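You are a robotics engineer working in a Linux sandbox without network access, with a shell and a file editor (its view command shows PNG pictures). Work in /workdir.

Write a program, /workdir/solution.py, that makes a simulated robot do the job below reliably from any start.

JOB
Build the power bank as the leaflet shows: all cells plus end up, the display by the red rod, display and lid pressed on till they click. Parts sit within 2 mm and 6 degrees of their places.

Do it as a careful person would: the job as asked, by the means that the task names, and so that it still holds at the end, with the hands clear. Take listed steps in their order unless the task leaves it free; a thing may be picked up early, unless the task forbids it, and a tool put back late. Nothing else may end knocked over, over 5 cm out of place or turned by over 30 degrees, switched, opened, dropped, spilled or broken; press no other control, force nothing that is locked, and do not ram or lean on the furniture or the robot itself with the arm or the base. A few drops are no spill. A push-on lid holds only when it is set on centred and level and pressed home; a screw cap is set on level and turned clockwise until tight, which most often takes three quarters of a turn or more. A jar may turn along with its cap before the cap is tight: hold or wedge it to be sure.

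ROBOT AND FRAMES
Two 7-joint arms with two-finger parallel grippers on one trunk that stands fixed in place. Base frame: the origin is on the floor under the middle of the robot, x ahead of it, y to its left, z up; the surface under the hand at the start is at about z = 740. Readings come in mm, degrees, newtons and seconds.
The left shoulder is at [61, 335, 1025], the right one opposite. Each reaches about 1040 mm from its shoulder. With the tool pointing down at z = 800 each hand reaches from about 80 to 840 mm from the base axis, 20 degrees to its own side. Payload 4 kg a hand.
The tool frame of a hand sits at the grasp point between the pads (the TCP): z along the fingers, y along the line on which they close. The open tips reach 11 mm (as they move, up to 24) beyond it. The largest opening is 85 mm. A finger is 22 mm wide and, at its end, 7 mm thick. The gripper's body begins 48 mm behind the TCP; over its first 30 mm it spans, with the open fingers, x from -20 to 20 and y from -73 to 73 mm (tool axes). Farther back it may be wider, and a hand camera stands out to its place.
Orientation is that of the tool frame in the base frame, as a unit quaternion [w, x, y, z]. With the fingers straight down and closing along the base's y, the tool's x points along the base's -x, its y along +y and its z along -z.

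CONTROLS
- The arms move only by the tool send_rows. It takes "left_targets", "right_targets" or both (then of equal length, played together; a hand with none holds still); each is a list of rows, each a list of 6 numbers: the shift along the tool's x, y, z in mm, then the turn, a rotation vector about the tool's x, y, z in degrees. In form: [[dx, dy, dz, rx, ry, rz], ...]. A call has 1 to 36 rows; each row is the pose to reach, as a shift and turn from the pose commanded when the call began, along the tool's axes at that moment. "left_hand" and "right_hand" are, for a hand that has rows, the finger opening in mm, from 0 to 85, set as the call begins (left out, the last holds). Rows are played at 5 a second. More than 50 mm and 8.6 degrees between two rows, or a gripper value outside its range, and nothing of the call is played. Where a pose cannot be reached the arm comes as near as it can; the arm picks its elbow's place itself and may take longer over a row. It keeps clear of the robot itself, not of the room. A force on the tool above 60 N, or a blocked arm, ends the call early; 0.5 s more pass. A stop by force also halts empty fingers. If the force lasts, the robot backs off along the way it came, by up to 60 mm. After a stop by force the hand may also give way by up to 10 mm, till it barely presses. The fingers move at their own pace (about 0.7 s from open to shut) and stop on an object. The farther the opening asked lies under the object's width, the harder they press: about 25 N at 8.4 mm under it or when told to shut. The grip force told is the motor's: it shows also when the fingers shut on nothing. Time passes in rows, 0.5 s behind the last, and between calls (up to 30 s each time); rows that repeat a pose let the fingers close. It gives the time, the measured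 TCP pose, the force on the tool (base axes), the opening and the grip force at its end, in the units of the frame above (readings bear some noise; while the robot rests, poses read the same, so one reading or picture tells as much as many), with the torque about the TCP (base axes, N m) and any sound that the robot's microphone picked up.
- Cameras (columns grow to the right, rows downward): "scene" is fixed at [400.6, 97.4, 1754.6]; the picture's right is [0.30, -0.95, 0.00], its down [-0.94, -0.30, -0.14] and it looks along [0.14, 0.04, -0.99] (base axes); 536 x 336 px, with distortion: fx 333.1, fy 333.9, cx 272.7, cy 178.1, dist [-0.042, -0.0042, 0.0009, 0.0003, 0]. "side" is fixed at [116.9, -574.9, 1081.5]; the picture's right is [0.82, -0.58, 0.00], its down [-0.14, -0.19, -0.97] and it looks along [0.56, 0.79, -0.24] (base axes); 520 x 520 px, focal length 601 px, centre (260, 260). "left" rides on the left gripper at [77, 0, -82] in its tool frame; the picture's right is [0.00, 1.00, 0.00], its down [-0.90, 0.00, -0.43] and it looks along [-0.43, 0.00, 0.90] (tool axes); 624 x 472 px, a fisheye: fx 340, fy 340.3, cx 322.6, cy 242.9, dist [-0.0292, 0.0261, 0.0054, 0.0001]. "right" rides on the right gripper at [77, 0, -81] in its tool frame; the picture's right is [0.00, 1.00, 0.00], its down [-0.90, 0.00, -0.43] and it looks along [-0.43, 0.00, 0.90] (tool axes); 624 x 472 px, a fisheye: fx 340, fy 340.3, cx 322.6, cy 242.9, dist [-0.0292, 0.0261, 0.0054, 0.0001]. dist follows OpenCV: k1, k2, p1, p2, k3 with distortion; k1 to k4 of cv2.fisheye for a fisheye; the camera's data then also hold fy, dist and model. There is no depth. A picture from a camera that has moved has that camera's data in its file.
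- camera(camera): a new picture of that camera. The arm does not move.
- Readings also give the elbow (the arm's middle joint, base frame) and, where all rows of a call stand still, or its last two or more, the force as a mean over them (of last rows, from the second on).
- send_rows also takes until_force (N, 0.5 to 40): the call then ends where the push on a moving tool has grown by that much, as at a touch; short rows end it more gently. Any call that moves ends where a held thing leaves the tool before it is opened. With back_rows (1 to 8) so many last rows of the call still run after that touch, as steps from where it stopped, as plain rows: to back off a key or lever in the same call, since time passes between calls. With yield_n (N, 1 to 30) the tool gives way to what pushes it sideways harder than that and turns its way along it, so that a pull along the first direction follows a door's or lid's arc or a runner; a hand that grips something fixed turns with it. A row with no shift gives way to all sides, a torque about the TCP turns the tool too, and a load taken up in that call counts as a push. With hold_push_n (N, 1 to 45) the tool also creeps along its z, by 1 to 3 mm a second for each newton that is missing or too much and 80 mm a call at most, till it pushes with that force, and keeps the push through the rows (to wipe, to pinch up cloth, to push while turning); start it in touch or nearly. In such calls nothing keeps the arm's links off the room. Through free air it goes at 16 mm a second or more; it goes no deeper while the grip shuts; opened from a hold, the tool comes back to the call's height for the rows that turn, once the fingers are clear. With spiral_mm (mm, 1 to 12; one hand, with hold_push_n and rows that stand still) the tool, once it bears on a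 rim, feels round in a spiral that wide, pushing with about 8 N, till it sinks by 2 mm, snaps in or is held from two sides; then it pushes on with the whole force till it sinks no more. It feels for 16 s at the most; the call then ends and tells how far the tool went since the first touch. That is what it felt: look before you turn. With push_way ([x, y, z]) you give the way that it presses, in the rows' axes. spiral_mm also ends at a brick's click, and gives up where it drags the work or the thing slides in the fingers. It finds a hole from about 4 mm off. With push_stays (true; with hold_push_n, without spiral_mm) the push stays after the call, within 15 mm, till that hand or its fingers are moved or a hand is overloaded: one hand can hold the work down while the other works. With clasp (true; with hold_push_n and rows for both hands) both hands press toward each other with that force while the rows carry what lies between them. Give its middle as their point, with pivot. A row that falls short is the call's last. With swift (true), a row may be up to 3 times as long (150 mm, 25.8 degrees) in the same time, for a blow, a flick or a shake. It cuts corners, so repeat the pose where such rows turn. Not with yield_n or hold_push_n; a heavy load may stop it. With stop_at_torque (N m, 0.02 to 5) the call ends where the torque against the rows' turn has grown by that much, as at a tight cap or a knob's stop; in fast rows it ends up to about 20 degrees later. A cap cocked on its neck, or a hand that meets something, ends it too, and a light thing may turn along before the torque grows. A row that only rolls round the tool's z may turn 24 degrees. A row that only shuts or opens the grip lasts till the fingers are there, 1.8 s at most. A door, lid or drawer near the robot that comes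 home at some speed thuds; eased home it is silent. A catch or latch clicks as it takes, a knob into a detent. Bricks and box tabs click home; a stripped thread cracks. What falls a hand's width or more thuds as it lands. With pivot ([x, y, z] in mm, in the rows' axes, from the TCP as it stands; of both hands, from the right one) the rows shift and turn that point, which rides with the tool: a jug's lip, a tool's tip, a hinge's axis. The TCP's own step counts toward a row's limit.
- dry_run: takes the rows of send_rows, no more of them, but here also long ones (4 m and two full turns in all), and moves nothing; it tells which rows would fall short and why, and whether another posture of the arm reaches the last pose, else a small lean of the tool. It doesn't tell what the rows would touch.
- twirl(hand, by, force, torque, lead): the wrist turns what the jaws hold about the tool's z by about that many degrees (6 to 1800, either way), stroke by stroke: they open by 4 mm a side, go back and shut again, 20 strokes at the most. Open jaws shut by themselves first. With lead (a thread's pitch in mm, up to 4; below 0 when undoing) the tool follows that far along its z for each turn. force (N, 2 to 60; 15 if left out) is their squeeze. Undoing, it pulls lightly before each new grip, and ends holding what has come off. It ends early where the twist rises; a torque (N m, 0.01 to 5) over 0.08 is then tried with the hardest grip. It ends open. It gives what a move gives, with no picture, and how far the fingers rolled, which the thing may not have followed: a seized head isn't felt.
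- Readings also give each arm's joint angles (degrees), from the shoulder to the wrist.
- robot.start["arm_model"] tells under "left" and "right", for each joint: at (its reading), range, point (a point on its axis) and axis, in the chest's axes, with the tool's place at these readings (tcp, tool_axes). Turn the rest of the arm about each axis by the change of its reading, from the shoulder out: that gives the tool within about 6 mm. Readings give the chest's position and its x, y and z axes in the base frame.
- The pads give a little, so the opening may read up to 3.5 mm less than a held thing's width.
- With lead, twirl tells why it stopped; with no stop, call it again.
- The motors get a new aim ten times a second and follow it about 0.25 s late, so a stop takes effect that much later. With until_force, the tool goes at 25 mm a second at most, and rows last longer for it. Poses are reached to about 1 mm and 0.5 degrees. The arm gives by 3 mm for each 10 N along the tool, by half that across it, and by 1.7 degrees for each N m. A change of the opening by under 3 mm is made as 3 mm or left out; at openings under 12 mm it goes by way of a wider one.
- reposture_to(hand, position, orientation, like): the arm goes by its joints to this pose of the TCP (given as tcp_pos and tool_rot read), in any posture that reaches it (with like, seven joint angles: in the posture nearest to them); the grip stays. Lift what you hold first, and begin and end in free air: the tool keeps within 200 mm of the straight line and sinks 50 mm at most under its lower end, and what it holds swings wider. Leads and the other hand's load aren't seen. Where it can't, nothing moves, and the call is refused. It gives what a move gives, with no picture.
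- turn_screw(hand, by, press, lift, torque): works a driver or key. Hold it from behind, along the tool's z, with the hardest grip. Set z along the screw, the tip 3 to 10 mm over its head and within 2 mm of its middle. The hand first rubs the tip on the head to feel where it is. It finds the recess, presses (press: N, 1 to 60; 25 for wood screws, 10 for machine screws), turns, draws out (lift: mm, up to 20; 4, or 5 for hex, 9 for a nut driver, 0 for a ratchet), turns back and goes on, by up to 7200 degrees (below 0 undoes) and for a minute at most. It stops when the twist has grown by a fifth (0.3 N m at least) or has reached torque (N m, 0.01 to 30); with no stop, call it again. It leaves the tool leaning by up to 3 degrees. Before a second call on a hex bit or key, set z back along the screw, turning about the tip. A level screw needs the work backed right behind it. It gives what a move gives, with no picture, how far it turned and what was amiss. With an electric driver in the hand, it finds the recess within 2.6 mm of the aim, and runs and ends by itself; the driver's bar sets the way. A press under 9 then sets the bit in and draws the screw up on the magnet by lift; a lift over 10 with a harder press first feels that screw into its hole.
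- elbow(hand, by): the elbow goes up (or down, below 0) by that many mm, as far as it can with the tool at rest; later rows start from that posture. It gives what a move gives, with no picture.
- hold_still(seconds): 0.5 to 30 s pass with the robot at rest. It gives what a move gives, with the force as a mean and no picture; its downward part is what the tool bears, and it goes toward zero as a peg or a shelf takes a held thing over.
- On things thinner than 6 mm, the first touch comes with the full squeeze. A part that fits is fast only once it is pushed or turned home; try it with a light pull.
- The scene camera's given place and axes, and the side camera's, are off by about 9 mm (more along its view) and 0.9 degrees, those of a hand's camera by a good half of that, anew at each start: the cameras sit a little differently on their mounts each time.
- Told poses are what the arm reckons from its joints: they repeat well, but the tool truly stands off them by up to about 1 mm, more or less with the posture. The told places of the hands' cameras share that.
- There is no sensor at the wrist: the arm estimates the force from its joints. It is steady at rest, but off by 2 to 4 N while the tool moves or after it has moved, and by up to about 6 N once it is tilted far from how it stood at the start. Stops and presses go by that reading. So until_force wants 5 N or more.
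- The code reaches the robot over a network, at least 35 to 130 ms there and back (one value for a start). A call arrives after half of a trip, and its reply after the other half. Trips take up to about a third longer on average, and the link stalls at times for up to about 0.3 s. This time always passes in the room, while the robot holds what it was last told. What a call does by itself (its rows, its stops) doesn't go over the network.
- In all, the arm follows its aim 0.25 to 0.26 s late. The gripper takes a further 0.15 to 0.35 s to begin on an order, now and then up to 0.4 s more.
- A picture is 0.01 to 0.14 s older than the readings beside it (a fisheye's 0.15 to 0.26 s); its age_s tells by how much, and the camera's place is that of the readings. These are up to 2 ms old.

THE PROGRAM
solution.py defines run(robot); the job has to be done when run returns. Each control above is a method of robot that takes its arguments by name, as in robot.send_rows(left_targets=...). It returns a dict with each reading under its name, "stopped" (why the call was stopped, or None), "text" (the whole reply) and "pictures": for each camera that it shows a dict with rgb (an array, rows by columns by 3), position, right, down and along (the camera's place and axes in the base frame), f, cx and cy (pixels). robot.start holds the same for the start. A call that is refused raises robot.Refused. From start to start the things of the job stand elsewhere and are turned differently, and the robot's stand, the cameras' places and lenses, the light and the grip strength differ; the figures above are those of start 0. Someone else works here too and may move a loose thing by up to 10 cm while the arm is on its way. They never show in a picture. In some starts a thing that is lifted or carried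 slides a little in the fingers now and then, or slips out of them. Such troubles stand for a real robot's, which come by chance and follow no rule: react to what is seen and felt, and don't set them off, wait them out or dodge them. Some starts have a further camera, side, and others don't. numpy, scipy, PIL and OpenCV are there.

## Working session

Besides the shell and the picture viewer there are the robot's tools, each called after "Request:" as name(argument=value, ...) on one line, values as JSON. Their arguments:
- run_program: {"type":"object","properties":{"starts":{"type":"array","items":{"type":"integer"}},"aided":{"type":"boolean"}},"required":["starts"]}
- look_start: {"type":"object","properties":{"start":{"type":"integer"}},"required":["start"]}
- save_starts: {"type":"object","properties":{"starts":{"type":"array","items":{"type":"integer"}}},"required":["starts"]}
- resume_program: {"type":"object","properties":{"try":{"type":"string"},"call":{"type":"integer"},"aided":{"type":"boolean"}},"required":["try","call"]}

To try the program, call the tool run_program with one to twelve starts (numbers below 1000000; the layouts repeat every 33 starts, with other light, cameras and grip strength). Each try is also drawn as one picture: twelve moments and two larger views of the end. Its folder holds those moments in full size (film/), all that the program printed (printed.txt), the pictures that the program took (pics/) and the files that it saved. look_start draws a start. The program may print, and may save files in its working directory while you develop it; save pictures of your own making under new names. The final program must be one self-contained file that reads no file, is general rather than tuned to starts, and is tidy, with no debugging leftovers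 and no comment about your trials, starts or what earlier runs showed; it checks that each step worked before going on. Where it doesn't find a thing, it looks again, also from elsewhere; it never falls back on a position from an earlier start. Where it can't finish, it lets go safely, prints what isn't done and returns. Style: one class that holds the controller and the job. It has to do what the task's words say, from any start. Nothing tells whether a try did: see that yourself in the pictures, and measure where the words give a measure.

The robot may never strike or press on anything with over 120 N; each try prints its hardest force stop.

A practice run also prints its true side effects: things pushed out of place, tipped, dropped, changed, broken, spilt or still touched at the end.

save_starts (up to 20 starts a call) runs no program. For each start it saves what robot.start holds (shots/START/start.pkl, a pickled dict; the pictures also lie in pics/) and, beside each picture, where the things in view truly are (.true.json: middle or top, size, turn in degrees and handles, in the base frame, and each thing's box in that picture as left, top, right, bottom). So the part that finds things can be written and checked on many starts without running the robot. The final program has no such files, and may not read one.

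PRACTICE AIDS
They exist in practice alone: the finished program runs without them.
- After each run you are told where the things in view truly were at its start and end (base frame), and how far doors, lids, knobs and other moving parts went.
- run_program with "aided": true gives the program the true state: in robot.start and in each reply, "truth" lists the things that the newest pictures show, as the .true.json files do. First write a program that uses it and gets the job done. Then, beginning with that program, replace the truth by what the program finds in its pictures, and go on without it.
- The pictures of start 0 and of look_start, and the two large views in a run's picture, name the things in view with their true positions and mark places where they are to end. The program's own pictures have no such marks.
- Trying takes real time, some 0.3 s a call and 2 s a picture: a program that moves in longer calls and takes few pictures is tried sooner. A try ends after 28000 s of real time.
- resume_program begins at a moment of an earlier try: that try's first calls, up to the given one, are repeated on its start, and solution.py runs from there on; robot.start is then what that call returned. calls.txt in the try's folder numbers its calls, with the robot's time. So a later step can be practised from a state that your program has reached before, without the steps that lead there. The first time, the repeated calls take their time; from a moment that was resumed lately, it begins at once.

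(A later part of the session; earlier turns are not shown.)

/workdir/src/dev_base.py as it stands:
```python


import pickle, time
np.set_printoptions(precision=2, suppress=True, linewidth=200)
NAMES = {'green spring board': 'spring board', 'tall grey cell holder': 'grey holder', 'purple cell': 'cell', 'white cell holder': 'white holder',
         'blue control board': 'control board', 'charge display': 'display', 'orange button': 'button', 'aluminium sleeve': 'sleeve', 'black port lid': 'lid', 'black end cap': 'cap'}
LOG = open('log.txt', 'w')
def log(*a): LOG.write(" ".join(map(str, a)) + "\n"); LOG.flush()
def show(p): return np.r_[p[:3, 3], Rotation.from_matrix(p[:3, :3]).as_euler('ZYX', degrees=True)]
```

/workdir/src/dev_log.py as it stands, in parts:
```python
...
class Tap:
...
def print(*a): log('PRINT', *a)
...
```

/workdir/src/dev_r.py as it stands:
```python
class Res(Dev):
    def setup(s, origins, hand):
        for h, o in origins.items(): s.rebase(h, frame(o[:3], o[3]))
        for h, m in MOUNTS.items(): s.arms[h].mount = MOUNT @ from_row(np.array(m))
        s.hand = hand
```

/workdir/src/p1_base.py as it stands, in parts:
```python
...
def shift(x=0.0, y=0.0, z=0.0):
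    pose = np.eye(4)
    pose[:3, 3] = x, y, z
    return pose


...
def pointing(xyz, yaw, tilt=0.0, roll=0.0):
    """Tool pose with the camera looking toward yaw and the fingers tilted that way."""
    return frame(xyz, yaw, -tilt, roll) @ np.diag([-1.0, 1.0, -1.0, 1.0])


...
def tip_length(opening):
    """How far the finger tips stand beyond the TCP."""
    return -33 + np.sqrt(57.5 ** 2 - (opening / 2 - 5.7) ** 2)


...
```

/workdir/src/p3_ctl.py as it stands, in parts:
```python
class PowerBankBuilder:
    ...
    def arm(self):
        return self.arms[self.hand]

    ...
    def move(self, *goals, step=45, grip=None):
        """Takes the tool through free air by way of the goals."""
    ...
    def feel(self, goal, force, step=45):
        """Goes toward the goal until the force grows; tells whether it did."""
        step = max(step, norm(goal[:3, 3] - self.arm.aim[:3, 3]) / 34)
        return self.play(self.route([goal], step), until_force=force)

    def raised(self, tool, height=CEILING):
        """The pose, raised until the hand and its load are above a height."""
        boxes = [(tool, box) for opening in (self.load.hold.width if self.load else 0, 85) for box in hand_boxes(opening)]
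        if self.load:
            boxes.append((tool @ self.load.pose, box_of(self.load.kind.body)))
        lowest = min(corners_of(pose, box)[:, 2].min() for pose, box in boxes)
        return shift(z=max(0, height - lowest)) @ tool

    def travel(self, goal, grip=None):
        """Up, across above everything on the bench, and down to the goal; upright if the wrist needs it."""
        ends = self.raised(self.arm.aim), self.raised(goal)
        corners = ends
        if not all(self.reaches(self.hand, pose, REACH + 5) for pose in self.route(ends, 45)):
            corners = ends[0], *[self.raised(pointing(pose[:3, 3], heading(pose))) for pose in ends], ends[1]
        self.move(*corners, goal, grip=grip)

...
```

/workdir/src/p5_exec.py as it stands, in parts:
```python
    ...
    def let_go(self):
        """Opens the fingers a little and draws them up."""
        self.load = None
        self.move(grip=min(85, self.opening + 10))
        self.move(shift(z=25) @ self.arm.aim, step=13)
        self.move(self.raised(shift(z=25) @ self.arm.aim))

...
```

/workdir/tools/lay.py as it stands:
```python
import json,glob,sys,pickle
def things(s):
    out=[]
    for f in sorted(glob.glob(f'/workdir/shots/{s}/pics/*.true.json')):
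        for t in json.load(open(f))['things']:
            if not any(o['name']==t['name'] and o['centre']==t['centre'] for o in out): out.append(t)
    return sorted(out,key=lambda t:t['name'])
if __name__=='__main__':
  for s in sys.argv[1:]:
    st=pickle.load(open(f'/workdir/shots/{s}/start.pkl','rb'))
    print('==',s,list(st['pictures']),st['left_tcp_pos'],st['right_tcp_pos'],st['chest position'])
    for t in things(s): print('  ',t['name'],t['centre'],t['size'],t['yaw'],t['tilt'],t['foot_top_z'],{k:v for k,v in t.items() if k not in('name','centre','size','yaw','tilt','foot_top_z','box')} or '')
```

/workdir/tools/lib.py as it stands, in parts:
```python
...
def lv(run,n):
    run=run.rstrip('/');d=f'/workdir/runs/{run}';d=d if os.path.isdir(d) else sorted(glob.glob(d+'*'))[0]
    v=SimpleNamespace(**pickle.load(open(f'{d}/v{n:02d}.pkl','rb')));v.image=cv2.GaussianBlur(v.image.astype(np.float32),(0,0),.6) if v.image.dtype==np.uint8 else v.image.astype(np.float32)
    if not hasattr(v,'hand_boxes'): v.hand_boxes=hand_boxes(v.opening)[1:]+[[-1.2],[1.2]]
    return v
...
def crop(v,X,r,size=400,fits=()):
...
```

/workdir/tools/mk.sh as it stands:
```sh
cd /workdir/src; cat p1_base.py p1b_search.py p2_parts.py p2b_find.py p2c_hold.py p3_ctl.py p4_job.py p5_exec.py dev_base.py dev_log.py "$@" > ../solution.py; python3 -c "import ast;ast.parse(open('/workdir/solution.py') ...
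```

View /workdir/view/a.png

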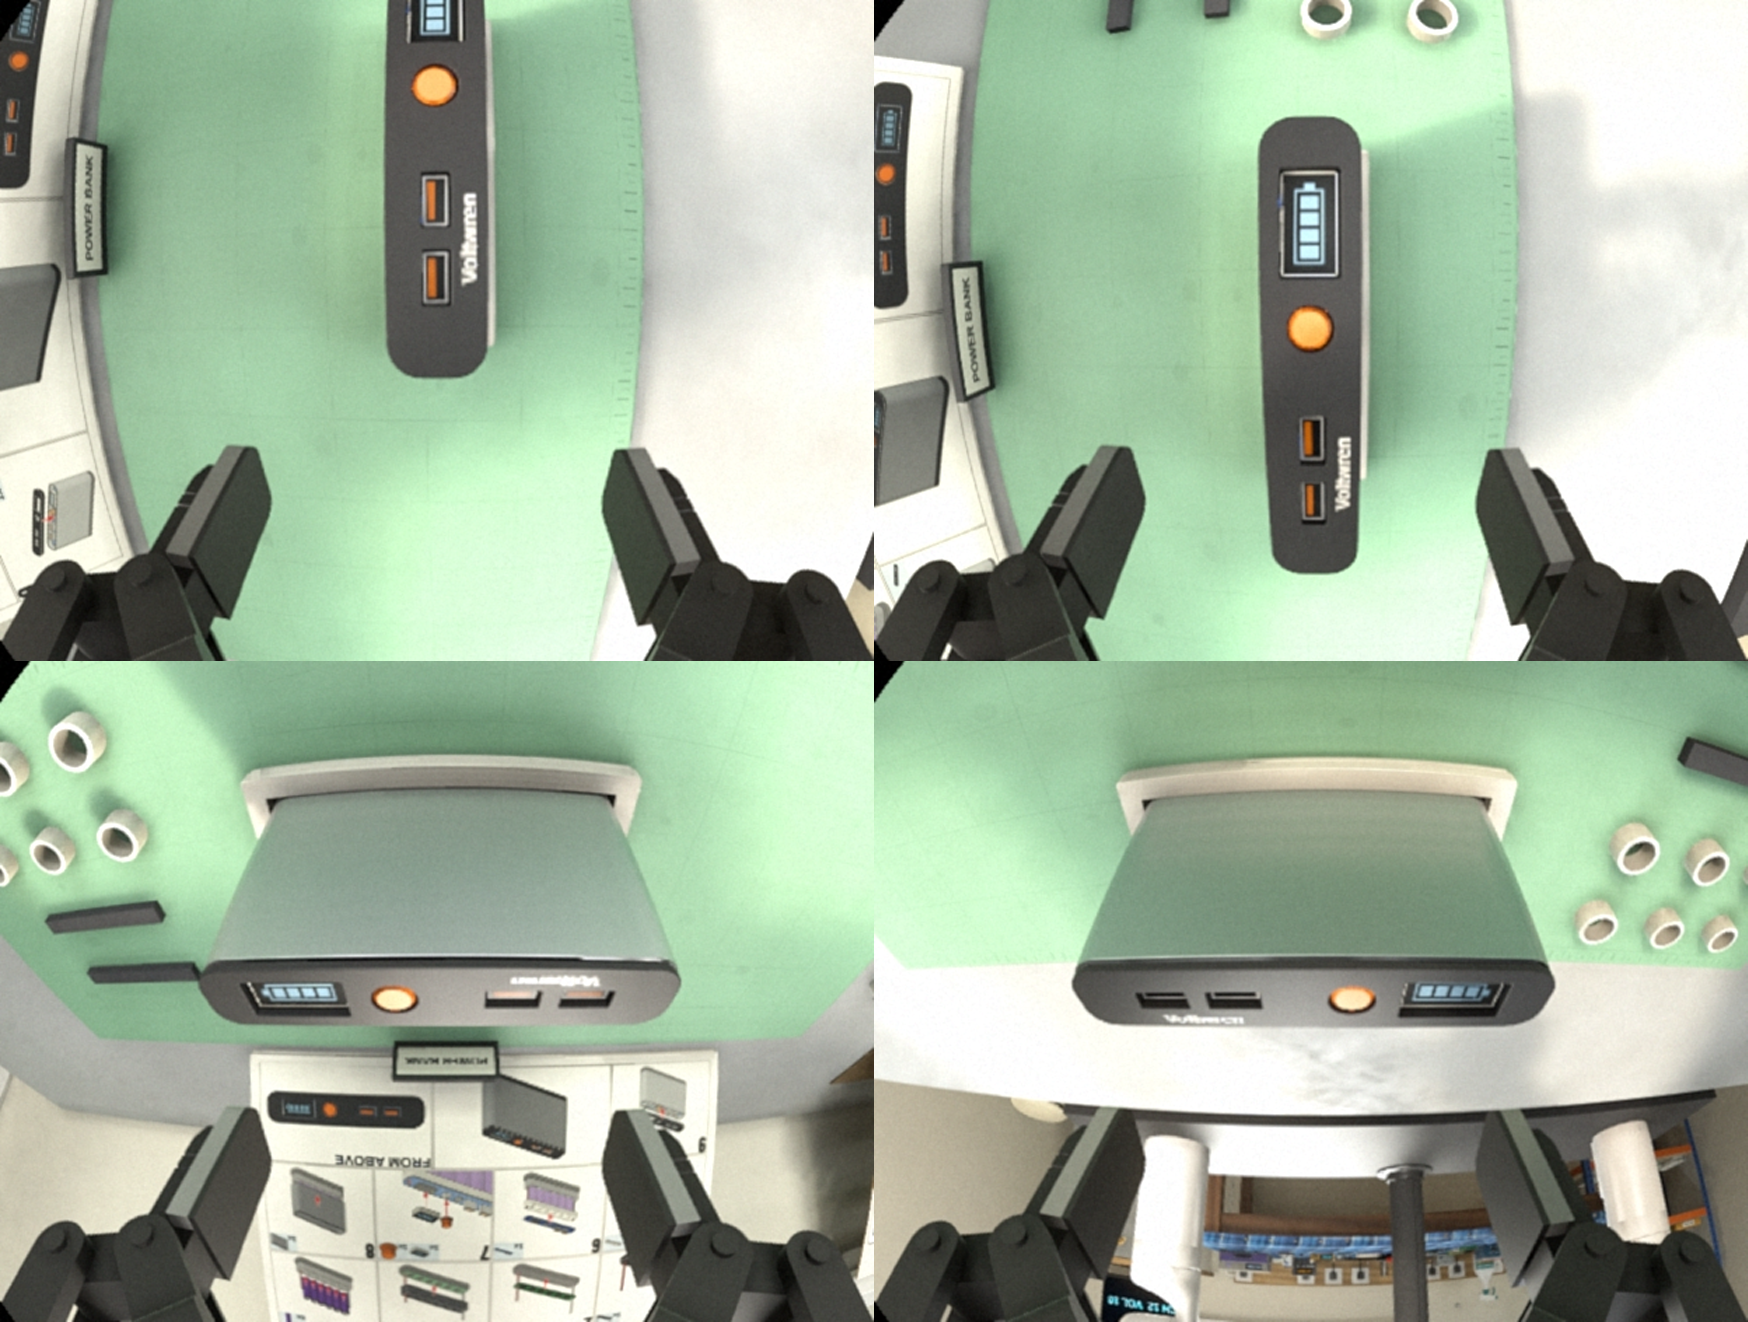

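```bash
cd /workdir; for d in runs/030_start8 runs/030_start32; do echo == $d; awk '/PLAN 13/{f=1} f' $d/log.txt | cut -c1-260 | tail -42; done
```

```text
== runs/030_start8
PLAN 13 lid call 516 ('lid', 'left', (0, 0, 0, 0), 0, 'cost 0.0', 'direct') 0s
  view 113 t 884
    fit lid sc 0.74 n 434 pose [-214.72  -53.51  -10.93   -0.07    0.14    0.01] d [ 0.03 -0.05 -0.43  0.01  0.14 -0.15]
    fit lid sc 0.55 n 434 pose [-214.72  -53.51  -10.94  179.94   -0.16   -0.01] d [-0.03  0.05 -0.44 -0.01 -0.16 -0.14]
  REVIEW lid True [-214.72  -53.51  -10.93   -0.07    0.14    0.01] sc 0.74 st 0.01
  mv l call 520 t 885 [-214.82  -53.27  133.55 -179.89] e [0.17 0.24 0.7 ]    F [0.9, 1.2, 2.0] o 43.5  load None
  mv l call 521 t 890 [-215.02  -53.47   31.85 -179.89] e [0.37 0.04 0.64] 9   F [0.4, 1.0, 1.3] o 43.5  load None
  view 114 t 891
    fit lid sc 0.78 n 433 pose [-214.65  -53.47  -11.43    0.02   -0.07    0.05] d [ 0.07  0.05 -0.5   0.05 -0.21  0.09]
  mv l call 524 t 892 [-215.02  -53.27   16.85 -179.89] e [0.37 0.24 0.54] 9   F [-0.3, 1.0, 1.6] o 43.5  load None
  mv l call 525 t 895 [-214.52  -53.47   17.15 -179.89] e [-0.13  0.05  0.24]    F [-0.1, 0.6, 0.2] o 28.8  load None
  mv l call 526 t 896 [-214.52  -53.47   17.15 -179.89] e [-0.13  0.05  0.24]    F [-0.3, 0.5, 0.2] o 28.8  load None
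  view 115 t 897
    fit lid sc 0.74 n 388 pose [-214.67  -53.42  -11.11    0.08   -0.25    0.17] d [-0.01 -0.01 -0.18  0.05 -0.26 -0.02]
  HAND lid [-0.01 -0.01 -0.18  0.05 -0.26 -0.02] 
  view 116 t 902
      T lid [  0.55 -40.17 106.45] 0.0 0
    fit lid sc 0.80 n 388 pose [  0.38 -40.23 100.56   0.06  -0.42   0.29] d [ 0.07  0.08 -0.13  0.1  -0.16  0.01]
    fit lid sc 0.63 n 390 pose [  0.28 -40.33  99.77  -0.02   0.11   0.1 ] d [-0.02 -0.01  1.58 -0.08  0.36 -0.07]
    fit lid sc 0.63 n 390 pose [  0.22 -40.36  99.37  -0.04   0.5    0.05] d [-0.08 -0.03  3.69 -0.14  0.76 -0.09]
    fit lid sc 0.50 n 391 pose [  0.01 -40.12  97.76   0.22   1.8    0.18] d [-0.28  0.2   4.58 -0.    2.06  0.16]
    fit lid sc 0.30 n 391 pose [  0.57 -39.97  90.83   0.49   0.12   0.17] d [ 0.26  0.35  0.14 -0.01  0.38  0.44]
    fit lid sc 0.27 n 406 pose [  0.75 -39.92  87.65   0.51  -0.13   0.2 ] d [ 0.44  0.39 -0.54  0.02  0.13  0.46]
  HAND lid [ 0.07  0.08 -0.13  0.1  -0.16  0.01] 
    fit jig sc 0.93 n 54 pose [ 0.36 -0.26  0.03  0.11  0.    0.  ] d [ 0.36 -0.26  0.03  0.    0.    0.11]
    fit sleeve sc 0.71 n 349 pose [-0.42  0.08 -0.36 -0.05  0.18 -0.14] d [-0.78  0.34 -0.39 -0.14  0.18 -0.16]
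  mv l call 533 t 904 [  -0.02    0.43  128.25 -179.97] e [0.14 0.14 0.14]    F [-0.9, 0.6, -0.5] o 28.8  load [-0.3   0.46 99.86  0.02 -0.02  0.07]
  mv l call 534 t 907 [  0.18   0.03 111.15 179.95] e [-0.06 -0.26 -0.61] 6   F [0.7, -0.6, 2.2] o 28.8  load [-0.01  0.06 82.76 -0.06 -0.18  0.07]
  LOWER lid (np.float64(-1.0), 0, 0) True
  mv l call 535 t 908 [ -0.02  -0.27 110.65 179.95] e [ 0.14 -0.56 -0.11]    F [2.2, -0.1, 0.3] o 39.2 snap load None
  mv l call 537 t 910 [ -0.12  -0.17 160.65 179.95] e [ 0.2  -0.37 -0.03]    F [0.1, 0.3, 0.2] o 39.2  load None
  mv l call 539 t 917 [ -7.22   0.42 133.95  -0.05] e [-0.22 -0.42  0.27]    F [1.9, -0.7, 0.8] o 0.0  load None
  mv l call 540 t 918 [ -6.62  -0.58 120.15   0.03] e [0.38 0.58 0.07] 9   F [-0.5, 2.2, 1.9] o 0.0  load None
  FELT lid True
== runs/030_start32
  mv l call 576 t 994 [-297.68 -109.58  134.86 -137.63] e [ 0.6  -1.62  0.48]    F [-0.3, 1.7, -0.3] o 85.3  load None
  view 122 t 995
    fit lid sc 0.59 n 442 pose [-297.28 -105.62  -16.44   42.25   -0.05    0.02] d [ 0.17 -1.07  0.06  0.02 -0.05 -0.25]
    fit lid sc 0.57 n 442 pose [-297.63 -106.03  -10.56   41.95   -0.02   -0.01] d [-0.36 -1.13 -0.06 -0.01 -0.02 -0.55]
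    fit lid sc 0.76 n 521 pose [-297.44 -104.83  -11.91   42.     -4.34    6.82] d [ 0.49 -0.51 -1.4   1.51 -0.55 -0.45]
    fit lid sc 0.76 n 521 pose [-297.39 -104.87  -11.98   42.     -4.41    6.28] d [ 0.49 -0.56 -1.48  2.06 -0.38 -0.47]
    fit lid sc 0.44 n 442 pose [-297.66 -106.05  -10.58 -138.06    0.01    0.  ] d [ 0.4   1.13 -0.08  0.    0.01 -0.57]
    fit lid sc 0.49 n 442 pose [-297.29 -105.64  -16.44 -137.77    0.05   -0.02] d [-0.15  1.08  0.06 -0.02  0.05 -0.27]
    fit lid sc 0.61 n 521 pose [-297.4  -104.86  -12.04 -138.      4.44   -6.4 ] d [-0.49  0.54 -1.54 -2.18  0.42 -0.46]
    fit lid sc 0.61 n 521 pose [-297.46 -104.82  -11.97 -138.      4.39   -6.94] d [-0.48  0.5  -1.47 -1.63  0.6  -0.44]
  REVIEW lid True [-297.44 -104.83  -11.91   42.     -4.34    6.82] sc 0.76 st 0.02
  mv l call 579 t 997 [-296.88 -109.18  135.56 -137.87] e [ 0.37 -0.26  0.08]    F [1.6, 2.1, 0.4] o 43.2  load None
  mv l call 580 t 1001 [-296.68 -109.58   40.26 -137.87] e [ 0.46 -0.63 -0.43] 9   F [-0.6, 1.4, 0.4] o 43.2  load None
  view 123 t 1002
    fit lid sc 0.67 n 436 pose [-297.63 -104.38  -11.57   42.     -4.85    6.81] d [ 0.19  0.5   0.26 -0.01 -0.5   0.05]
  mv l call 583 t 1004 [-296.18 -109.08   16.16 -137.87] e [-0.23 -0.63 -0.09] 9   F [0.9, 2.0, 0.7] o 43.2  load None
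  mv l call 584 t 1005 [-295.88 -109.38   16.46 -137.92] e [-0.27 -1.02 -0.43]    F [1.8, 2.3, 0.3] o 28.9  load None
  mv l call 585 t 1007 [-295.98 -109.38   16.46 -137.92] e [-0.2  -0.95 -0.43]    F [1.9, 2.4, 0.4] o 28.9  load None
  view 124 t 1008
      T lid [-296.28 -105.88   -6.24] 42.0 7
    fit lid sc 0.61 n 392 pose [-296.37 -105.43  -11.47   41.84   -4.77    6.85] d [ 0.41 -0.19  0.54 -0.05 -0.4  -0.31]
  HAND lid [ 0.41 -0.19  0.54 -0.05 -0.4  -0.31] 
  view 125 t 1013
      T lid [ -0.32 -38.73 106.76] 0.0 2
    fit lid sc 0.73 n 392 pose [ -0.39 -39.4  100.7    0.37  -0.24  -0.27] d [ 0.08  0.08  0.15 -0.07 -0.18  0.1 ]
    fit lid sc 0.63 n 393 pose [ -0.63 -39.44  99.48   0.33   0.77  -0.26] d [-0.16  0.04  1.44 -0.06  0.83  0.06]
    fit lid sc 0.63 n 392 pose [ -0.62 -39.44  99.39   0.33   0.73  -0.26] d [-0.15  0.03  3.84 -0.07  0.79  0.07]
    fit lid sc 0.63 n 393 pose [ -0.6  -39.44  99.31   0.33   0.69  -0.26] d [-0.13  0.02  6.27 -0.07  0.75  0.07]
    fit lid sc 0.26 n 396 pose [ -0.08 -38.99  91.04   0.74   0.75  -0.21] d [ 0.39  0.49  0.49 -0.02  0.8   0.47]
    fit lid sc 0.21 n 406 pose [  0.01 -38.97  88.74   0.71   1.14  -0.22] d [ 0.48  0.52  0.69 -0.03  1.2   0.45]
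  HAND lid [ 0.08  0.08  0.15 -0.07 -0.18  0.1 ] 
    fit jig sc 0.90 n 55 pose [-0.15 -0.2   0.05  0.13  0.    0.  ] d [-0.15 -0.2   0.05  0.    0.    0.13]
    fit sleeve sc 0.66 n 339 pose [ 0.7   0.   -0.26  0.19  0.15 -0.17] d [ 0.85  0.2  -0.31 -0.17  0.15  0.06]
  mv l call 592 t 1014 [   0.66    0.37  128.26 -179.48] e [ 0.24  0.09 -0.11]    F [0.1, 0.9, -0.8] o 28.9  load [  0.6    0.23 100.2    0.3    0.15  -0.2 ]
  mv l call 593 t 1017 [   0.86    1.08  111.36 -179.48] e [ 0.04  0.79 -1.06] 6   F [0.8, 0.4, 2.5] o 28.9  load [ 0.8   1.17 83.3   0.3   0.15  0.28]
  LOWER lid (np.float64(-1.0), 0, 0) True
  mv l call 594 t 1019 [   0.76    1.27  110.36 -179.48] e [ 0.13  0.99 -0.06]    F [1.6, 0.5, -0.8] o 39.3  load None
  mv l call 596 t 1021 [   0.66    1.27  161.06 -179.32] e [ 0.2   0.71 -0.8 ]    F [0.3, 1.8, -1.1] o 39.3  load None
  mv l call 598 t 1028 [ -6.54  -0.03 133.56   0.19] e [0.46 0.03 0.66]    F [0.4, 0.5, 1.3] o 0.0  load None
  mv l call 599 t 1029 [ -7.24   0.27 119.96   0.19] e [-0.24 -0.27  0.26] 9   F [1.8, 1.1, 1.5] o 0.0  load None
  mv l call 600 t 1032 [ -7.34   1.07 116.46   0.19] e [ -0.34  -1.07 -29.24] 13 STOP  F [1.5, -0.4, 2.2] o 0.0 snap load None
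  FELT lid True
```

```bash
cd /workdir; grep -l "FELT lid" runs/*/log.txt; for f in $(grep -l "FELT lid" runs/*/log.txt | grep -v 030_ | tail -4); do echo == $f; awk '/LOWER lid/{f=1} f' $f | grep -v "^    fit" | cut -c1-220 | head -20; done
```

```text
runs/027_start29/log.txt
runs/030_start32/log.txt
runs/030_start8/log.txt
== runs/027_start29/log.txt
  LOWER lid (-1, 0, 0) True
  mv l call 516 t 947 [   0.87    0.05  110.8  -179.73] e [-0.05 -0.32 -0.1 ]    F [-1.8, 0.0, 1.3] o 39.1  load None
  mv l call 518 t 949 [   0.76    0.65  160.9  -179.73] e [ 0.06  0.23 -0.12]    F [-1.3, 1.5, 0.3] o 39.1  load None
  mv l call 520 t 957 [ -6.93  -0.06 129.8   -0.05] e [0.07 0.06 0.42]    F [-0.8, 1.9, 1.3] o 0.0  load None
  mv l call 521 t 958 [ -7.23  -0.36 119.8   -0.05] e [-0.23  0.36  0.42] 9   F [-0.7, 0.7, 1.6] o 0.0  load None
  mv l call 522 t 961 [ -7.24   0.64 116.3   -0.05] e [ -0.24  -0.64 -29.08] 13 STOP  F [-1.7, 1.4, 2.6] o 0.0  load None
  mv l call 523 t 965 [ -7.04   0.84 115.4   -0.05] e [ -0.04  -0.84 -28.18] 17 STOP  F [-1.6, 0.8, 1.9] o 0.0 snap load None
  FELT lid True
```

```bash
cd /workdir; cat > /tmp/r1.py <<'E'
MOUNTS={'left':[4.49,-3.82,7.43,-0.05,0.01,0.1]}
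def run(robot):
    s=Res(Tap(robot));s.setup({'left':(570.17,130.48,756.55,-90.11)},'left')
    def T():
        r=s.robot.r.camera(camera='left');log('TR',[(t['name'][-6:],t['centre'],t['tilt'],t['foot_top_z']) for t in r['truth'] if any(k in t['name'] for k in('lid','sleeve','button','display','control','cap'))])
    T()
    for z in (88.6,60):
        tool=pointing((-7,0,z),0)@shift(z=-tip_length(29))
        s.travel(s.raised(tool),grip=40);s.feel(tool,9);s.move(grip=27);s.move(grip=0);T()
        try:
            s.move(shift(z=4)@tool,step=1);T();s.move(shift(z=12)@tool,step=1);T();s.move(tool,step=1)
        except RuntimeError as e: log(e)
        s.let_go();T()
E
bash tools/mk.sh dev_r.py /tmp/r1.py
```

```text
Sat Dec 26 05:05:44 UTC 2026
```

Request:
resume_program(try="030_start8", call=541, aided=true)

```text
start 8: the program ran to its end; ended at 968 s after 31 calls; force stops 0; side effects: none; picture: runs/033_start8/film.png
truly, at the start (base frame, mm): green spring board middle [680.0, -85.0, 755.0], turned -90.0 degrees; tall grey cell holder middle [600.0, 421.0, 755.0], turned 118.0 degrees; purple cell middle [527.0, 15.0, 778.0], turned 160.0 degrees; purple cell middle [510.0, -85.0, 778.0], turned -90.0 degrees; purple cell middle [546.0, -208.0, 778.0], turned -8.0 degrees; purple cell middle [565.0, -30.0, 778.0], turned -90.0 degrees; purple cell middle [565.0, -85.0, 778.0], turned -90.0 degrees; purple cell middle [565.0, -140.0, 778.0], turned -90.0 degrees; white cell holder middle [729.0, 411.0, 752.0], turned -52.0 degrees; blue control board middle [789.0, -191.0, 752.0], turned 156.0 degrees; orange button middle [630.0, 82.0, 751.0], turned -175.0 degrees; aluminium sleeve middle [408.0, 410.0, 754.0], turned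 92.0 degrees; charge display middle [733.0, -115.0, 750.0], turned -90.0 degrees; black port lid middle [517.0, 345.0, 750.0], turned -90.0 degrees; black end cap middle [570.0, 130.0, 795.0], turned -90.0 degrees; green job board middle [625.0, 130.0, 759.0], turned -90.0 degrees
truly, at the end (base frame, mm): blue control board middle [566.0, 139.0, 847.0], turned 159.0 degrees; orange button middle [555.0, 143.0, 851.0], turned 163.0 degrees; aluminium sleeve middle [566.0, 139.0, 808.0], turned 159.0 degrees; charge display middle [527.0, 153.0, 850.0], turned 159.0 degrees; black port lid middle [567.0, 138.0, 852.0], turned 159.0 degrees; black end cap middle [567.0, 138.0, 802.0], turned 159.0 degrees; green job board middle [625.0, 130.0, 759.0], turned -90.0 degrees; power bank leaflet middle [900.0, 169.0, 873.0], turned -91.0 degrees
```

```bash
cd /workdir; cat runs/033_start8/log.txt | cut -c1-500 | tail -40
```

```text
  mv l call 5 t 932 [ -6.92   0.22 112.25 179.95] e [-0.08  0.22  0.17]    F [1.0, 0.0, 2.7] o 28.8  load None
TR [(' board', [571.0, 131.0, 839.0], 0, [833.0, 846.0]), ('button', [571.0, 118.0, 844.0], 0, [838.0, 849.0]), ('sleeve', [570.0, 131.0, 801.0], 180, [757.0, 845.0]), ('isplay', [571.0, 89.0, 842.0], 0, [838.0, 846.0]), ('rt lid', [570.0, 131.0, 845.0], 0, [840.0, 849.0]), ('nd cap', [570.0, 131.0, 795.0], 0, [749.0, 841.0])]
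  mv l call 6 t 934 [ -7.12  -0.08 114.65 179.95] e [ 0.12 -0.08  1.77]    F [-0.3, 0.2, -4.2] o 28.8  load None
TR [(' board', [570.0, 131.0, 842.0], 0, [835.0, 849.0]), ('button', [570.0, 119.0, 846.0], 0, [841.0, 851.0]), ('sleeve', [570.0, 131.0, 803.0], 180, [759.0, 847.0]), ('isplay', [570.0, 89.0, 845.0], 0, [841.0, 848.0]), ('rt lid', [570.0, 131.0, 847.0], 0, [843.0, 852.0]), ('nd cap', [570.0, 131.0, 797.0], 0, [751.0, 843.0])]
  mv l call 7 t 936 [ -7.42   0.32 122.75 179.95] e [0.42 0.32 1.67]    F [0.7, -0.1, -4.7] o 28.8  load None
TR [(' board', [571.0, 131.0, 850.0], 0, [843.0, 857.0]), ('button', [571.0, 119.0, 854.0], 0, [849.0, 859.0]), ('sleeve', [570.0, 131.0, 811.0], 180, [767.0, 856.0]), ('isplay', [571.0, 89.0, 853.0], 0, [849.0, 857.0]), ('rt lid', [570.0, 131.0, 855.0], 0, [850.0, 860.0]), ('nd cap', [570.0, 130.0, 805.0], 0, [759.0, 852.0])]
  mv l call 9 t 941 [ -7.12   0.22 113.45 179.95] e [ 0.1   0.19 -1.02]    F [0.3, 0.7, 1.6] o 39.2  load None
  mv l call 10 t 942 [ -6.82  -0.08 138.85 179.95] e [-0.2  -0.11 -1.42]    F [-1.3, 0.3, -0.7] o 39.2  load None
  mv l call 11 t 943 [ -6.62   0.62 163.45 179.95] e [-0.37  0.61 -0.78]    F [0.1, -0.8, 0.9] o 39.2  load None
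TR [(' board', [570.0, 131.0, 839.0], 0, [833.0, 846.0]), ('button', [570.0, 118.0, 844.0], 0, [838.0, 849.0]), ('sleeve', [570.0, 131.0, 801.0], 180, [757.0, 845.0]), ('isplay', [570.0, 89.0, 842.0], 0, [838.0, 846.0]), ('rt lid', [570.0, 131.0, 845.0], 0, [840.0, 849.0]), ('nd cap', [570.0, 131.0, 795.0], 0, [749.0, 841.0])]
  mv l call 13 t 948 [ -7.12  -0.38  83.45 179.95] e [ 0.12 -0.38  0.37] 9   F [-0.6, 0.9, 0.9] o 39.2  load None
  mv l call 14 t 949 [ -7.02   0.02  84.95 179.95] e [ 0.02  0.02 -1.13]    F [-0.9, 1.1, 2.6] o 28.8  load None
  mv l call 15 t 951 [ -7.02   0.02  84.95 179.95] e [ 0.02  0.02 -1.13]    F [-0.8, 1.1, 2.6] o 28.8  load None
TR [(' board', [570.0, 131.0, 839.0], 0, [833.0, 846.0]), ('button', [570.0, 118.0, 844.0], 0, [838.0, 849.0]), ('sleeve', [570.0, 131.0, 801.0], 180, [757.0, 845.0]), ('isplay', [570.0, 89.0, 842.0], 0, [838.0, 846.0]), ('rt lid', [570.0, 131.0, 845.0], 0, [840.0, 849.0]), ('nd cap', [570.0, 130.0, 795.0], 0, [749.0, 841.0])]
  mv l call 16 t 952 [ -7.12  -0.98  86.35 179.95] e [ 0.12 -0.98  1.47]    F [0.2, 0.8, -5.4] o 28.8  load None
TR [(' board', [570.0, 131.0, 839.0], 0, [833.0, 846.0]), ('button', [570.0, 118.0, 844.0], 0, [838.0, 849.0]), ('sleeve', [569.0, 131.0, 802.0], 180, [758.0, 846.0]), ('isplay', [570.0, 89.0, 842.0], 0, [838.0, 846.0]), ('rt lid', [569.0, 131.0, 845.0], 0, [840.0, 849.0]), ('nd cap', [570.0, 131.0, 795.0], 0, [749.0, 841.0])]
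TR [(' board', [570.0, 130.0, 850.0], 0, [843.0, 857.0]), ('button', [570.0, 118.0, 854.0], 0, [849.0, 859.0]), ('sleeve', [570.0, 131.0, 813.0], 180, [769.0, 857.0]), ('isplay', [570.0, 88.0, 852.0], 0, [849.0, 856.0]), ('rt lid', [570.0, 130.0, 855.0], 0, [850.0, 860.0]), ('nd cap', [570.0, 130.0, 805.0], 0, [759.0, 851.0])]
SHORT clock: 958.6
left_tcp_pos: [570.6, 137.4, 848.0]
left_tool_rot: [0.001, 0.708, 0.706, -0.001]
left_wrist_force: [-1.4, 2.1, 9.3]
left_torque: [-0.28, 0.14, 0.2]
left_opening: 28.8
left_grip_force: 27.3
left_joint angles: [35.7, 44.5, 27.1, 82.2, -22.2, 58.6, -93.4]
left_elbow: [304.8, 162.1, 1323.0]
right_tcp_pos: [330.0, -417.0, 1000.7]
right_tool_rot: [0.001, 1.0, 0.0, 0.001]
right_wrist_force: [-1.0, 0.9, 0.0]
right_torque: [-0.28, -0.23, -0.05]
right_opening: 84.8
right_grip_force: 0.1
right_joint angles: [-33.8, 0.4, -15.8, 115.1, 0.2, 64.4, 17.9]
right_elbow: [58.0, -336.1, 1446.1]
left 
  mv l call 19 t 965 [ -7.32   0.22 194.25  69.13] e [   0.32    0.22 -110.43]    F [-0.4, 1.1, -6.3] o 28.8  load None
the left arm fell short
  mv l call 20 t 966 [ -7.32   0.32 194.25  69.13] e [ 0.09 -0.04 -0.  ]    F [0.1, 1.2, 0.0] o 39.2 thud load None
  mv l call 22 t 968 [ -7.02   0.32 244.35  69.02] e [0.26 0.11 0.1 ]    F [1.0, 1.2, 2.1] o 39.2  load None
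TR [(' board', [566.0, 139.0, 847.0], 0, [840.0, 854.0]), ('button', [555.0, 143.0, 851.0], 0, [846.0, 856.0]), ('sleeve', [566.0, 139.0, 808.0], 180, [764.0, 852.0]), ('isplay', [527.0, 153.0, 850.0], 0, [846.0, 853.0]), ('rt lid', [567.0, 138.0, 852.0], 0, [848.0, 857.0]), ('nd cap', [567.0, 138.0, 802.0], 0, [756.0, 848.0])]
```

```bash
cd /workdir; for f in $(grep -l "snap" runs/*/log.txt); do echo == $f; grep -B2 -A1 "snap" $f | grep -v "^    fit" | cut -c1-200; done 2>/dev/null | tail -120; grep -l snap runs/*/printed.txt
```

```text
== runs/015_start0/log.txt
  mv left [570.3 133.7 873. ] err [  0.21  -0.38 -28.35   0.    -0.12  -0.23] stopped in row 10 (left hand): the force on the tool changed by as much as was asked; the commanded pose now lies on the r
   push 6 [ 0.21  0.31 -1.64] [-1.3, -0.2, 0.5] None
  mv left [570.7 133.7 873. ] err [ -0.09  -0.4  -34.    -0.    -0.     0.  ] stopped in row 16 (left hand): the force on the tool changed by as much as was asked; the commanded pose now lies on the r
  HEARD snap
   push 20 [ 0.21  0.71 -1.64] [-0.4, 1.2, 1.4] snap
  mv left [571.3 133.2 873.1] err [  0.41  -0.6  -34.1    0.16   0.32  -0.  ] stopped in row 19 (left hand): the force on the tool changed by as much as was asked; the commanded pose now lies on the r
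== runs/019_start0/log.txt
  mv r call 447 t 738 [ 42.56  -0.36 117.84 179.83] e [-0.56 -0.36  0.37] 9   F [-1.0, 1.0, 1.4] o 0.0  load None
  mv r call 448 t 742 [ 41.66   0.44 114.34 179.67] e [  0.34   0.44 -13.13] 13 STOP  F [-1.1, 0.2, 2.8] o 0.0  load None
  mv r call 449 t 745 [  41.96    0.34  112.84 -179.84] e [  0.04   0.34 -11.63] 17   F [-2.3, -0.8, 17.7] o 0.0 snap load None
  mv r call 451 t 748 [  42.66   -0.46  150.94 -179.84] e [-0.28 -0.28  0.34]    F [-2.0, -0.1, -0.8] o 84.8  load None
--
  mv l call 515 t 855 [ -7.06   0.22 121.57   0.2 ] e [-0.06 -0.22  0.15] 9   F [0.2, -0.6, -0.6] o 0.0  load None
  mv l call 516 t 858 [ -6.76   0.72 116.57   0.36] e [  0.24  -0.72 -11.85] 13 STOP  F [-0.3, 2.0, 0.7] o 0.0  load None
  mv l call 517 t 861 [ -6.66   0.82 114.87  -0.13] e [  0.34  -0.82 -10.15] 17   F [-2.1, 0.6, 16.5] o 0.0 snap load None
  mv l call 519 t 864 [ -7.56  -0.38 154.17  -0.13] e [-0.23  0.19  0.37]    F [1.4, 0.1, -0.9] o 85.3  load None
== runs/020_start12/log.txt
  mv l call 367 t 650 [ 41.94  -0.47 117.99  -0.03] e [-0.06  0.47  0.52] 9   F [-0.6, 1.0, 0.6] o 0.0  load None
  mv l call 368 t 654 [ 42.24   0.53 114.39   0.13] e [  0.24  -0.53 -28.88] 13 STOP  F [-0.2, -0.2, 1.5] o 0.0  load None
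  mv l call 369 t 657 [ 42.34   0.33 113.39   0.13] e [  0.34  -0.33 -27.88] 17 STOP  F [1.1, 0.6, 0.8] o 0.0 snap load None
  mv l call 371 t 660 [ 42.14  -0.17 163.49   0.13] e [-0.15  0.35 -0.05]    F [1.9, 0.1, -0.2] o 85.2  load None
--
  mv l call 455 t 804 [  -6.96   -0.44  120.29 -179.87] e [-0.04 -0.44 -0.08] 9   F [0.7, 1.6, 1.4] o 0.0  load None
  mv l call 456 t 807 [ -6.76   0.26 116.59 179.97] e [ -0.24   0.26 -29.38] 13 STOP  F [-1.1, -0.2, 2.5] o 0.0  load None
  mv l call 457 t 811 [  -6.96    0.66  115.39 -179.87] e [ -0.04   0.66 -28.18] 17 STOP  F [-0.3, 0.0, -0.1] o 0.0 snap load None
  mv l call 458 t 812 [  -7.46   -0.34  165.89 -179.95] e [ 0.5 -1.  -0.5]    F [1.2, 1.2, -0.3] o 0.0  load None
== runs/020_start26/log.txt
  mv l call 307 t 538 [ 42.49   0.32 118.41  -0.14] e [ 0.49 -0.32  0.11] 9   F [1.1, -1.2, 0.5] o 0.0  load None
  mv l call 308 t 542 [ 42.49   0.62 114.41  -0.3 ] e [  0.49  -0.62 -28.89] 13 STOP  F [1.1, 0.1, 2.1] o 0.0  load None
  mv l call 309 t 546 [ 42.29   0.82 113.21   0.19] e [  0.29  -0.82 -27.69] 17 STOP  F [0.4, -0.9, 1.3] o 0.0 snap load None
  mv l call 311 t 549 [ 41.99   1.72 163.11   0.19] e [-0.15 -0.49  0.05]    F [1.1, -0.3, 0.5] o 85.2  load None
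== runs/022_start13/log.txt
  mv r call 351 t 570 [  41.87    0.16  118.29 -179.93] e [0.13 0.16 0.22] 9   F [-0.1, -0.3, 1.7] o 0.0  load None
  mv r call 352 t 574 [  41.37    0.56  114.39 -179.93] e [  0.63   0.56 -28.88] 13 STOP  F [-0.4, -1.1, 3.6] o 0.0  load None
  mv r call 353 t 577 [  41.57    0.86  113.29 -179.93] e [  0.43   0.86 -27.78] 17 STOP  F [-1.4, 0.3, 3.9] o 0.0 snap load None
  mv r call 354 t 578 [  42.67    1.06  162.79 -179.93] e [-1.1  0.2  0.5]    F [0.0, -1.1, 0.5] o 0.0  load None
== runs/027_start1/log.txt
  mv l call 488 t 878 [ 42.22   0.16 118.12  -0.05] e [ 0.22 -0.16  0.39] 9   F [0.4, -3.3, 2.8] o 0.0  load None
  mv l call 489 t 882 [ 43.12   0.96 114.42  -0.05] e [  1.12  -0.96 -28.91] 13 STOP  F [-0.9, -0.8, 2.7] o 0.0  load None
  mv l call 490 t 885 [ 42.62   0.66 113.52  -0.05] e [  0.62  -0.66 -28.01] 17 STOP  F [2.1, -0.1, 3.3] o 0.0 snap load None
  mv l call 491 t 886 [ 42.02  -0.54 162.42   0.03] e [-0.6  1.2  1.1]    F [-0.8, -1.3, -0.4] o 0.0  load None
== runs/027_start29/log.txt
  mv l call 436 t 813 [ 41.97  -0.17 118.1    0.11] e [-0.03  0.17  0.42] 9   F [-0.6, 0.7, 0.9] o 0.0  load None
  mv l call 437 t 816 [ 42.47   0.63 114.1    0.11] e [  0.47  -0.63 -28.58] 13 STOP  F [-1.6, 1.1, 2.6] o 0.0  load None
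  mv l call 438 t 820 [ 41.87   0.33 113.1    0.11] e [ -0.13  -0.33 -27.58] 17 STOP  F [-1.6, 1.0, 3.4] o 0.0 snap load None
  FELT display True
--
  mv l call 521 t 958 [ -7.23  -0.36 119.8   -0.05] e [-0.23  0.36  0.42] 9   F [-0.7, 0.7, 1.6] o 0.0  load None
  mv l call 522 t 961 [ -7.24   0.64 116.3   -0.05] e [ -0.24  -0.64 -29.08] 13 STOP  F [-1.7, 1.4, 2.6] o 0.0  load None
  mv l call 523 t 965 [ -7.04   0.84 115.4   -0.05] e [ -0.04  -0.84 -28.18] 17 STOP  F [-1.6, 0.8, 1.9] o 0.0 snap load None
  FELT lid True
== runs/027_start32/log.txt
  mv r call 408 t 719 [  42.17    0.3   118.41 -179.95] e [-0.18  0.29  0.11] 9   F [-1.8, 2.3, -0.7] o 0.0  load None
  mv r call 409 t 723 [ 41.97   0.6  114.61 179.95] e [  1.49   2.01 -28.99] 13 STOP  F [-2.7, 2.5, 0.9] o 0.0  load None
  mv r call 410 t 728 [ 41.57   0.7  113.51 179.88] e [  1.83   2.06 -27.87] 17 STOP  F [-0.5, 0.4, 1.8] o 0.0 snap load None
  mv r call 411 t 729 [  40.87    0.2   162.31 -179.63] e [ 0.59 -0.62  1.2 ]    F [-2.5, -0.2, -1.1] o 0.0  load None
== runs/027_start8/log.txt
  mv r call 464 t 852 [  41.89   -0.27  118.09 -180.  ] e [ 0.11 -0.27  0.43] 9   F [1.0, 0.2, 1.5] o 0.0  load None
  mv r call 465 t 856 [  41.89    0.53  114.49 -179.92] e [  0.11   0.53 -28.97] 13 STOP  F [0.3, -1.8, 3.0] o 0.0  load None
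  mv r call 466 t 859 [ 41.59   0.13 113.29 179.92] e [  0.41   0.13 -27.77] 17 STOP  F [0.5, -0.8, 2.5] o 0.0 snap load None
  FELT display True
== runs/030_start32/log.txt
  mv r call 434 t 750 [  42.26    0.55  118.49 -179.76] e [-0.26  0.55  0.05] 9   F [-1.7, 2.4, -0.9] o 0.0  load None
  mv r call 435 t 754 [  41.56    1.05  114.89 -179.76] e [  1.91   2.47 -29.22] 13 STOP  F [-3.9, -0.3, 0.5] o 0.0  load None
  mv r call 436 t 759 [  41.26    0.75  113.49 -179.95] e [  2.14   2.11 -27.83] 17 STOP  F [-1.3, 1.7, 2.8] o 0.0 snap load None
  mv r call 437 t 760 [  41.56    0.85  162.09 -179.83] e [-0.43 -0.03  1.37]    F [-1.9, 1.5, -1.4] o 0.0  load None
--
  mv l call 598 t 1028 [ -6.54  -0.03 133.56   0.19] e [0.46 0.03 0.66]    F [0.4, 0.5, 1.3] o 0.0  load None
  mv l call 599 t 1029 [ -7.24   0.27 119.96   0.19] e [-0.24 -0.27  0.26] 9   F [1.8, 1.1, 1.5] o 0.0  load None
  mv l call 600 t 1032 [ -7.34   1.07 116.46   0.19] e [ -0.34  -1.07 -29.24] 13 STOP  F [1.5, -0.4, 2.2] o 0.0 snap load None
  FELT lid True
== runs/030_start8/log.txt
  mv r call 402 t 690 [ 41.55   0.38 114.33 179.98] e [  0.45   0.38 -28.81] 13 STOP  F [-1.1, 0.4, 1.3] o 0.0  load None
  mv r call 403 t 694 [ 41.25   0.58 114.23 179.89] e [  0.75   0.58 -28.71] 17 STOP  F [-0.6, -0.1, 3.0] o 0.0  load None
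  mv r call 404 t 699 [ 41.45   0.08 113.43 179.65] e [  0.55   0.08 -27.91] 21 STOP  F [-2.4, -0.2, 2.8] o 0.0 snap load None
  mv r call 405 t 700 [  40.45   -0.62  162.43 -179.7 ] e [ 0.99 -0.71  1.  ]    F [-0.4, 1.1, -0.6] o 0.0  load None
--
  mv l call 534 t 907 [  0.18   0.03 111.15 179.95] e [-0.06 -0.26 -0.61] 6   F [0.7, -0.6, 2.2] o 28.8  load [-0.01  0.06 82.76 -0.06 -0.18  0.07]
  LOWER lid (np.float64(-1.0), 0, 0) True
  mv l call 535 t 908 [ -0.02  -0.27 110.65 179.95] e [ 0.14 -0.56 -0.11]    F [2.2, -0.1, 0.3] o 39.2 snap load None
  mv l call 537 t 910 [ -0.12  -0.17 160.65 179.95] e [ 0.2  -0.37 -0.03]    F [0.1, 0.3, 0.2] o 39.2  load None
```

```bash
cd /workdir/tools; export OMP_NUM_THREADS=1 OPENBLAS_NUM_THREADS=1; python3 - <<'E'
from lib import *
V=[lv('032_start8',i) for i in range(4)]
ims=[]
for v in V[:2]:
    print(v.camera[:3,3])
    for x in (-44,-22,12,42):
        ims.append(crop(v,(x,0,91),32 if x<42 else 48,450))
cv2.imwrite('/workdir/view/a.png',np.vstack([np.hstack(ims[:4]),np.hstack(ims[4:])])[...,::-1])
E
```

```text
[-36.1   -4.14 224.13]
[ 33.27  -4.42 224.47]
```

View /workdir/view/a.png

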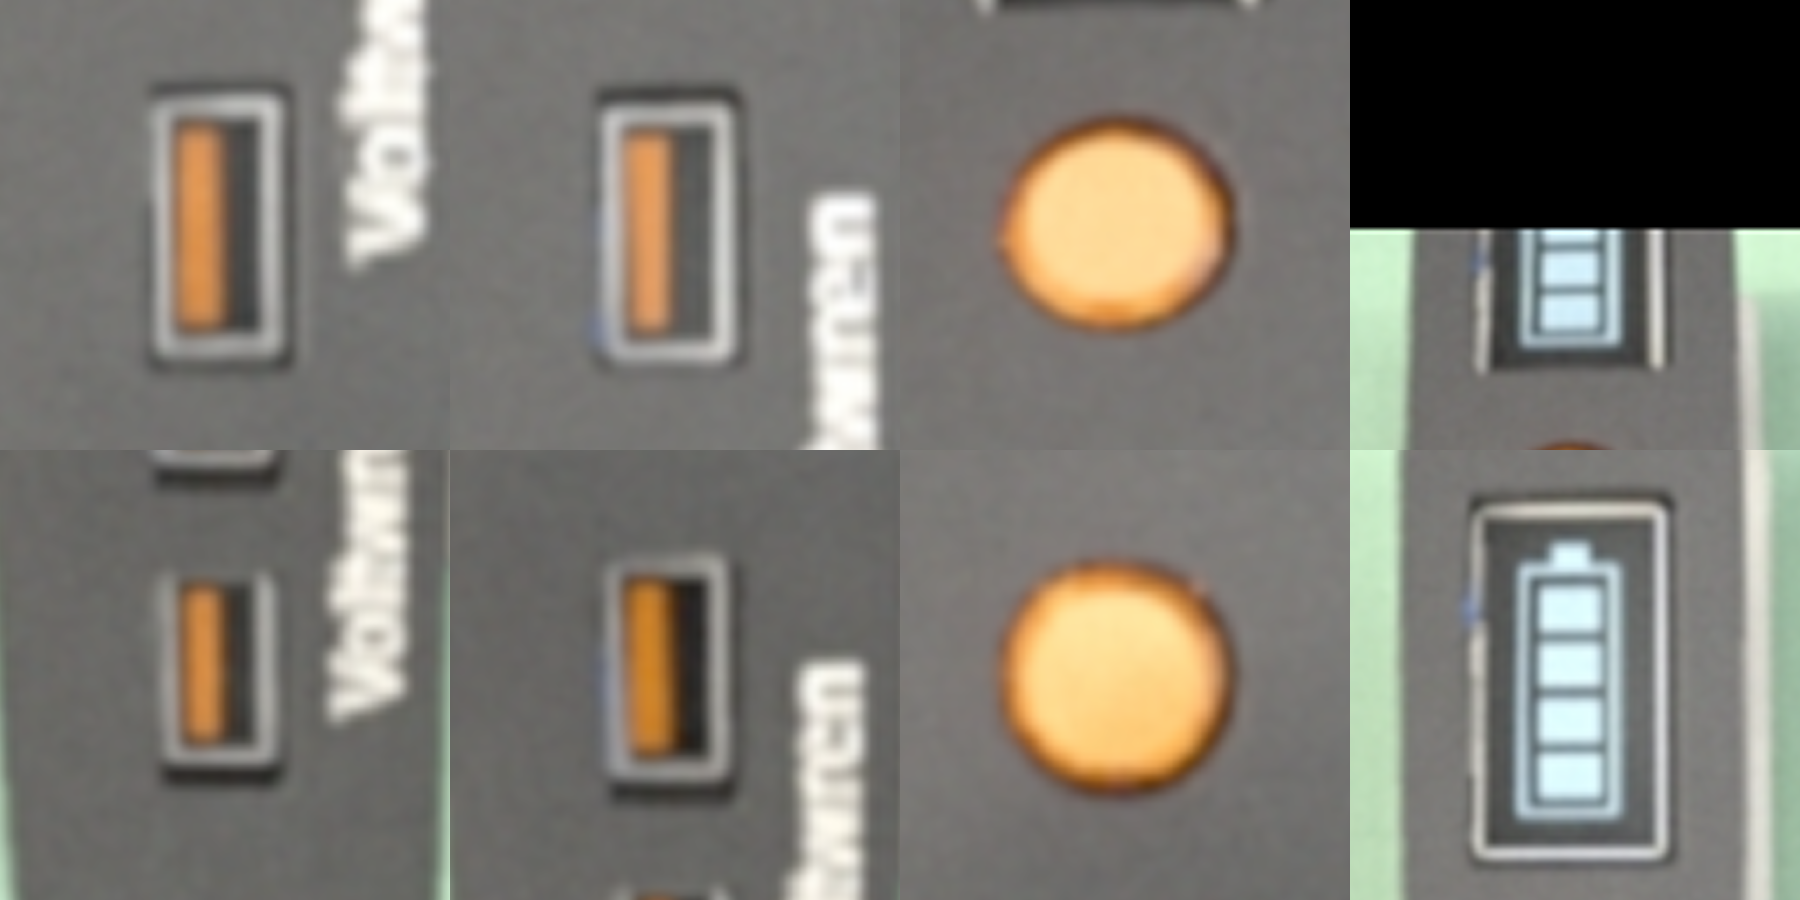

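```bash
cd /workdir; sed -n '528,545p' runs/030_start8/calls.txt | cut -c1-300; cat > /tmp/r1.py <<'E'
MOUNTS={'left':[4.49,-3.82,7.43,-0.05,0.01,0.1]}
def run(robot):
    s=Res(Tap(robot));s.setup({'left':(570.17,130.48,756.55,-90.11)},'left')
    def T():
        r=s.robot.r.camera(camera='left');log('TR',[(t['name'][-6:],t['centre'],t['tilt'],t['foot_top_z']) for t in r['truth'] if any(k in t['name'] for k in('lid','sleeve','cap'))])
    a=s.arm.aim
    for z in (114,113,112.3,111.7,111.2,110.6):
        s.feel(shift(z=z-a[2,3])@a,6,1.5);s.reading=s.robot.hold_still(seconds=1);log(z,s.tool[2,3],s.reading['left_wrist_force'],s.reading.get('heard'))
    T()
    s.let_go();T()
    tool=pointing((-7,0,91),0)@shift(z=-tip_length(0))
    s.travel(s.raised(tool),grip=0);s.feel(shift(z=5)@tool,9)
    for f in (7,10,13,15,17,21):
        s.feel(shift(z=-28)@tool,f,1)
    s.move(s.raised(shift(z=50)@s.arm.aim),grip=85);T()
E
bash tools/mk.sh dev_r.py /tmp/r1.py
```

```text
528 897.3 s camera
529 898.6 s send_rows
530 901.2 s send_rows
531 902.3 s hold_still
532 902.4 s camera
533 903.6 s send_rows
534 906.6 s send_rows
535 908.0 s send_rows
536 909.2 s send_rows
537 910.3 s send_rows
538 916.3 s send_rows
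539 917.3 s send_rows
540 918.5 s send_rows
541 919.7 s send_rows
542 923.3 s send_rows
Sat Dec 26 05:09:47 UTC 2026
```

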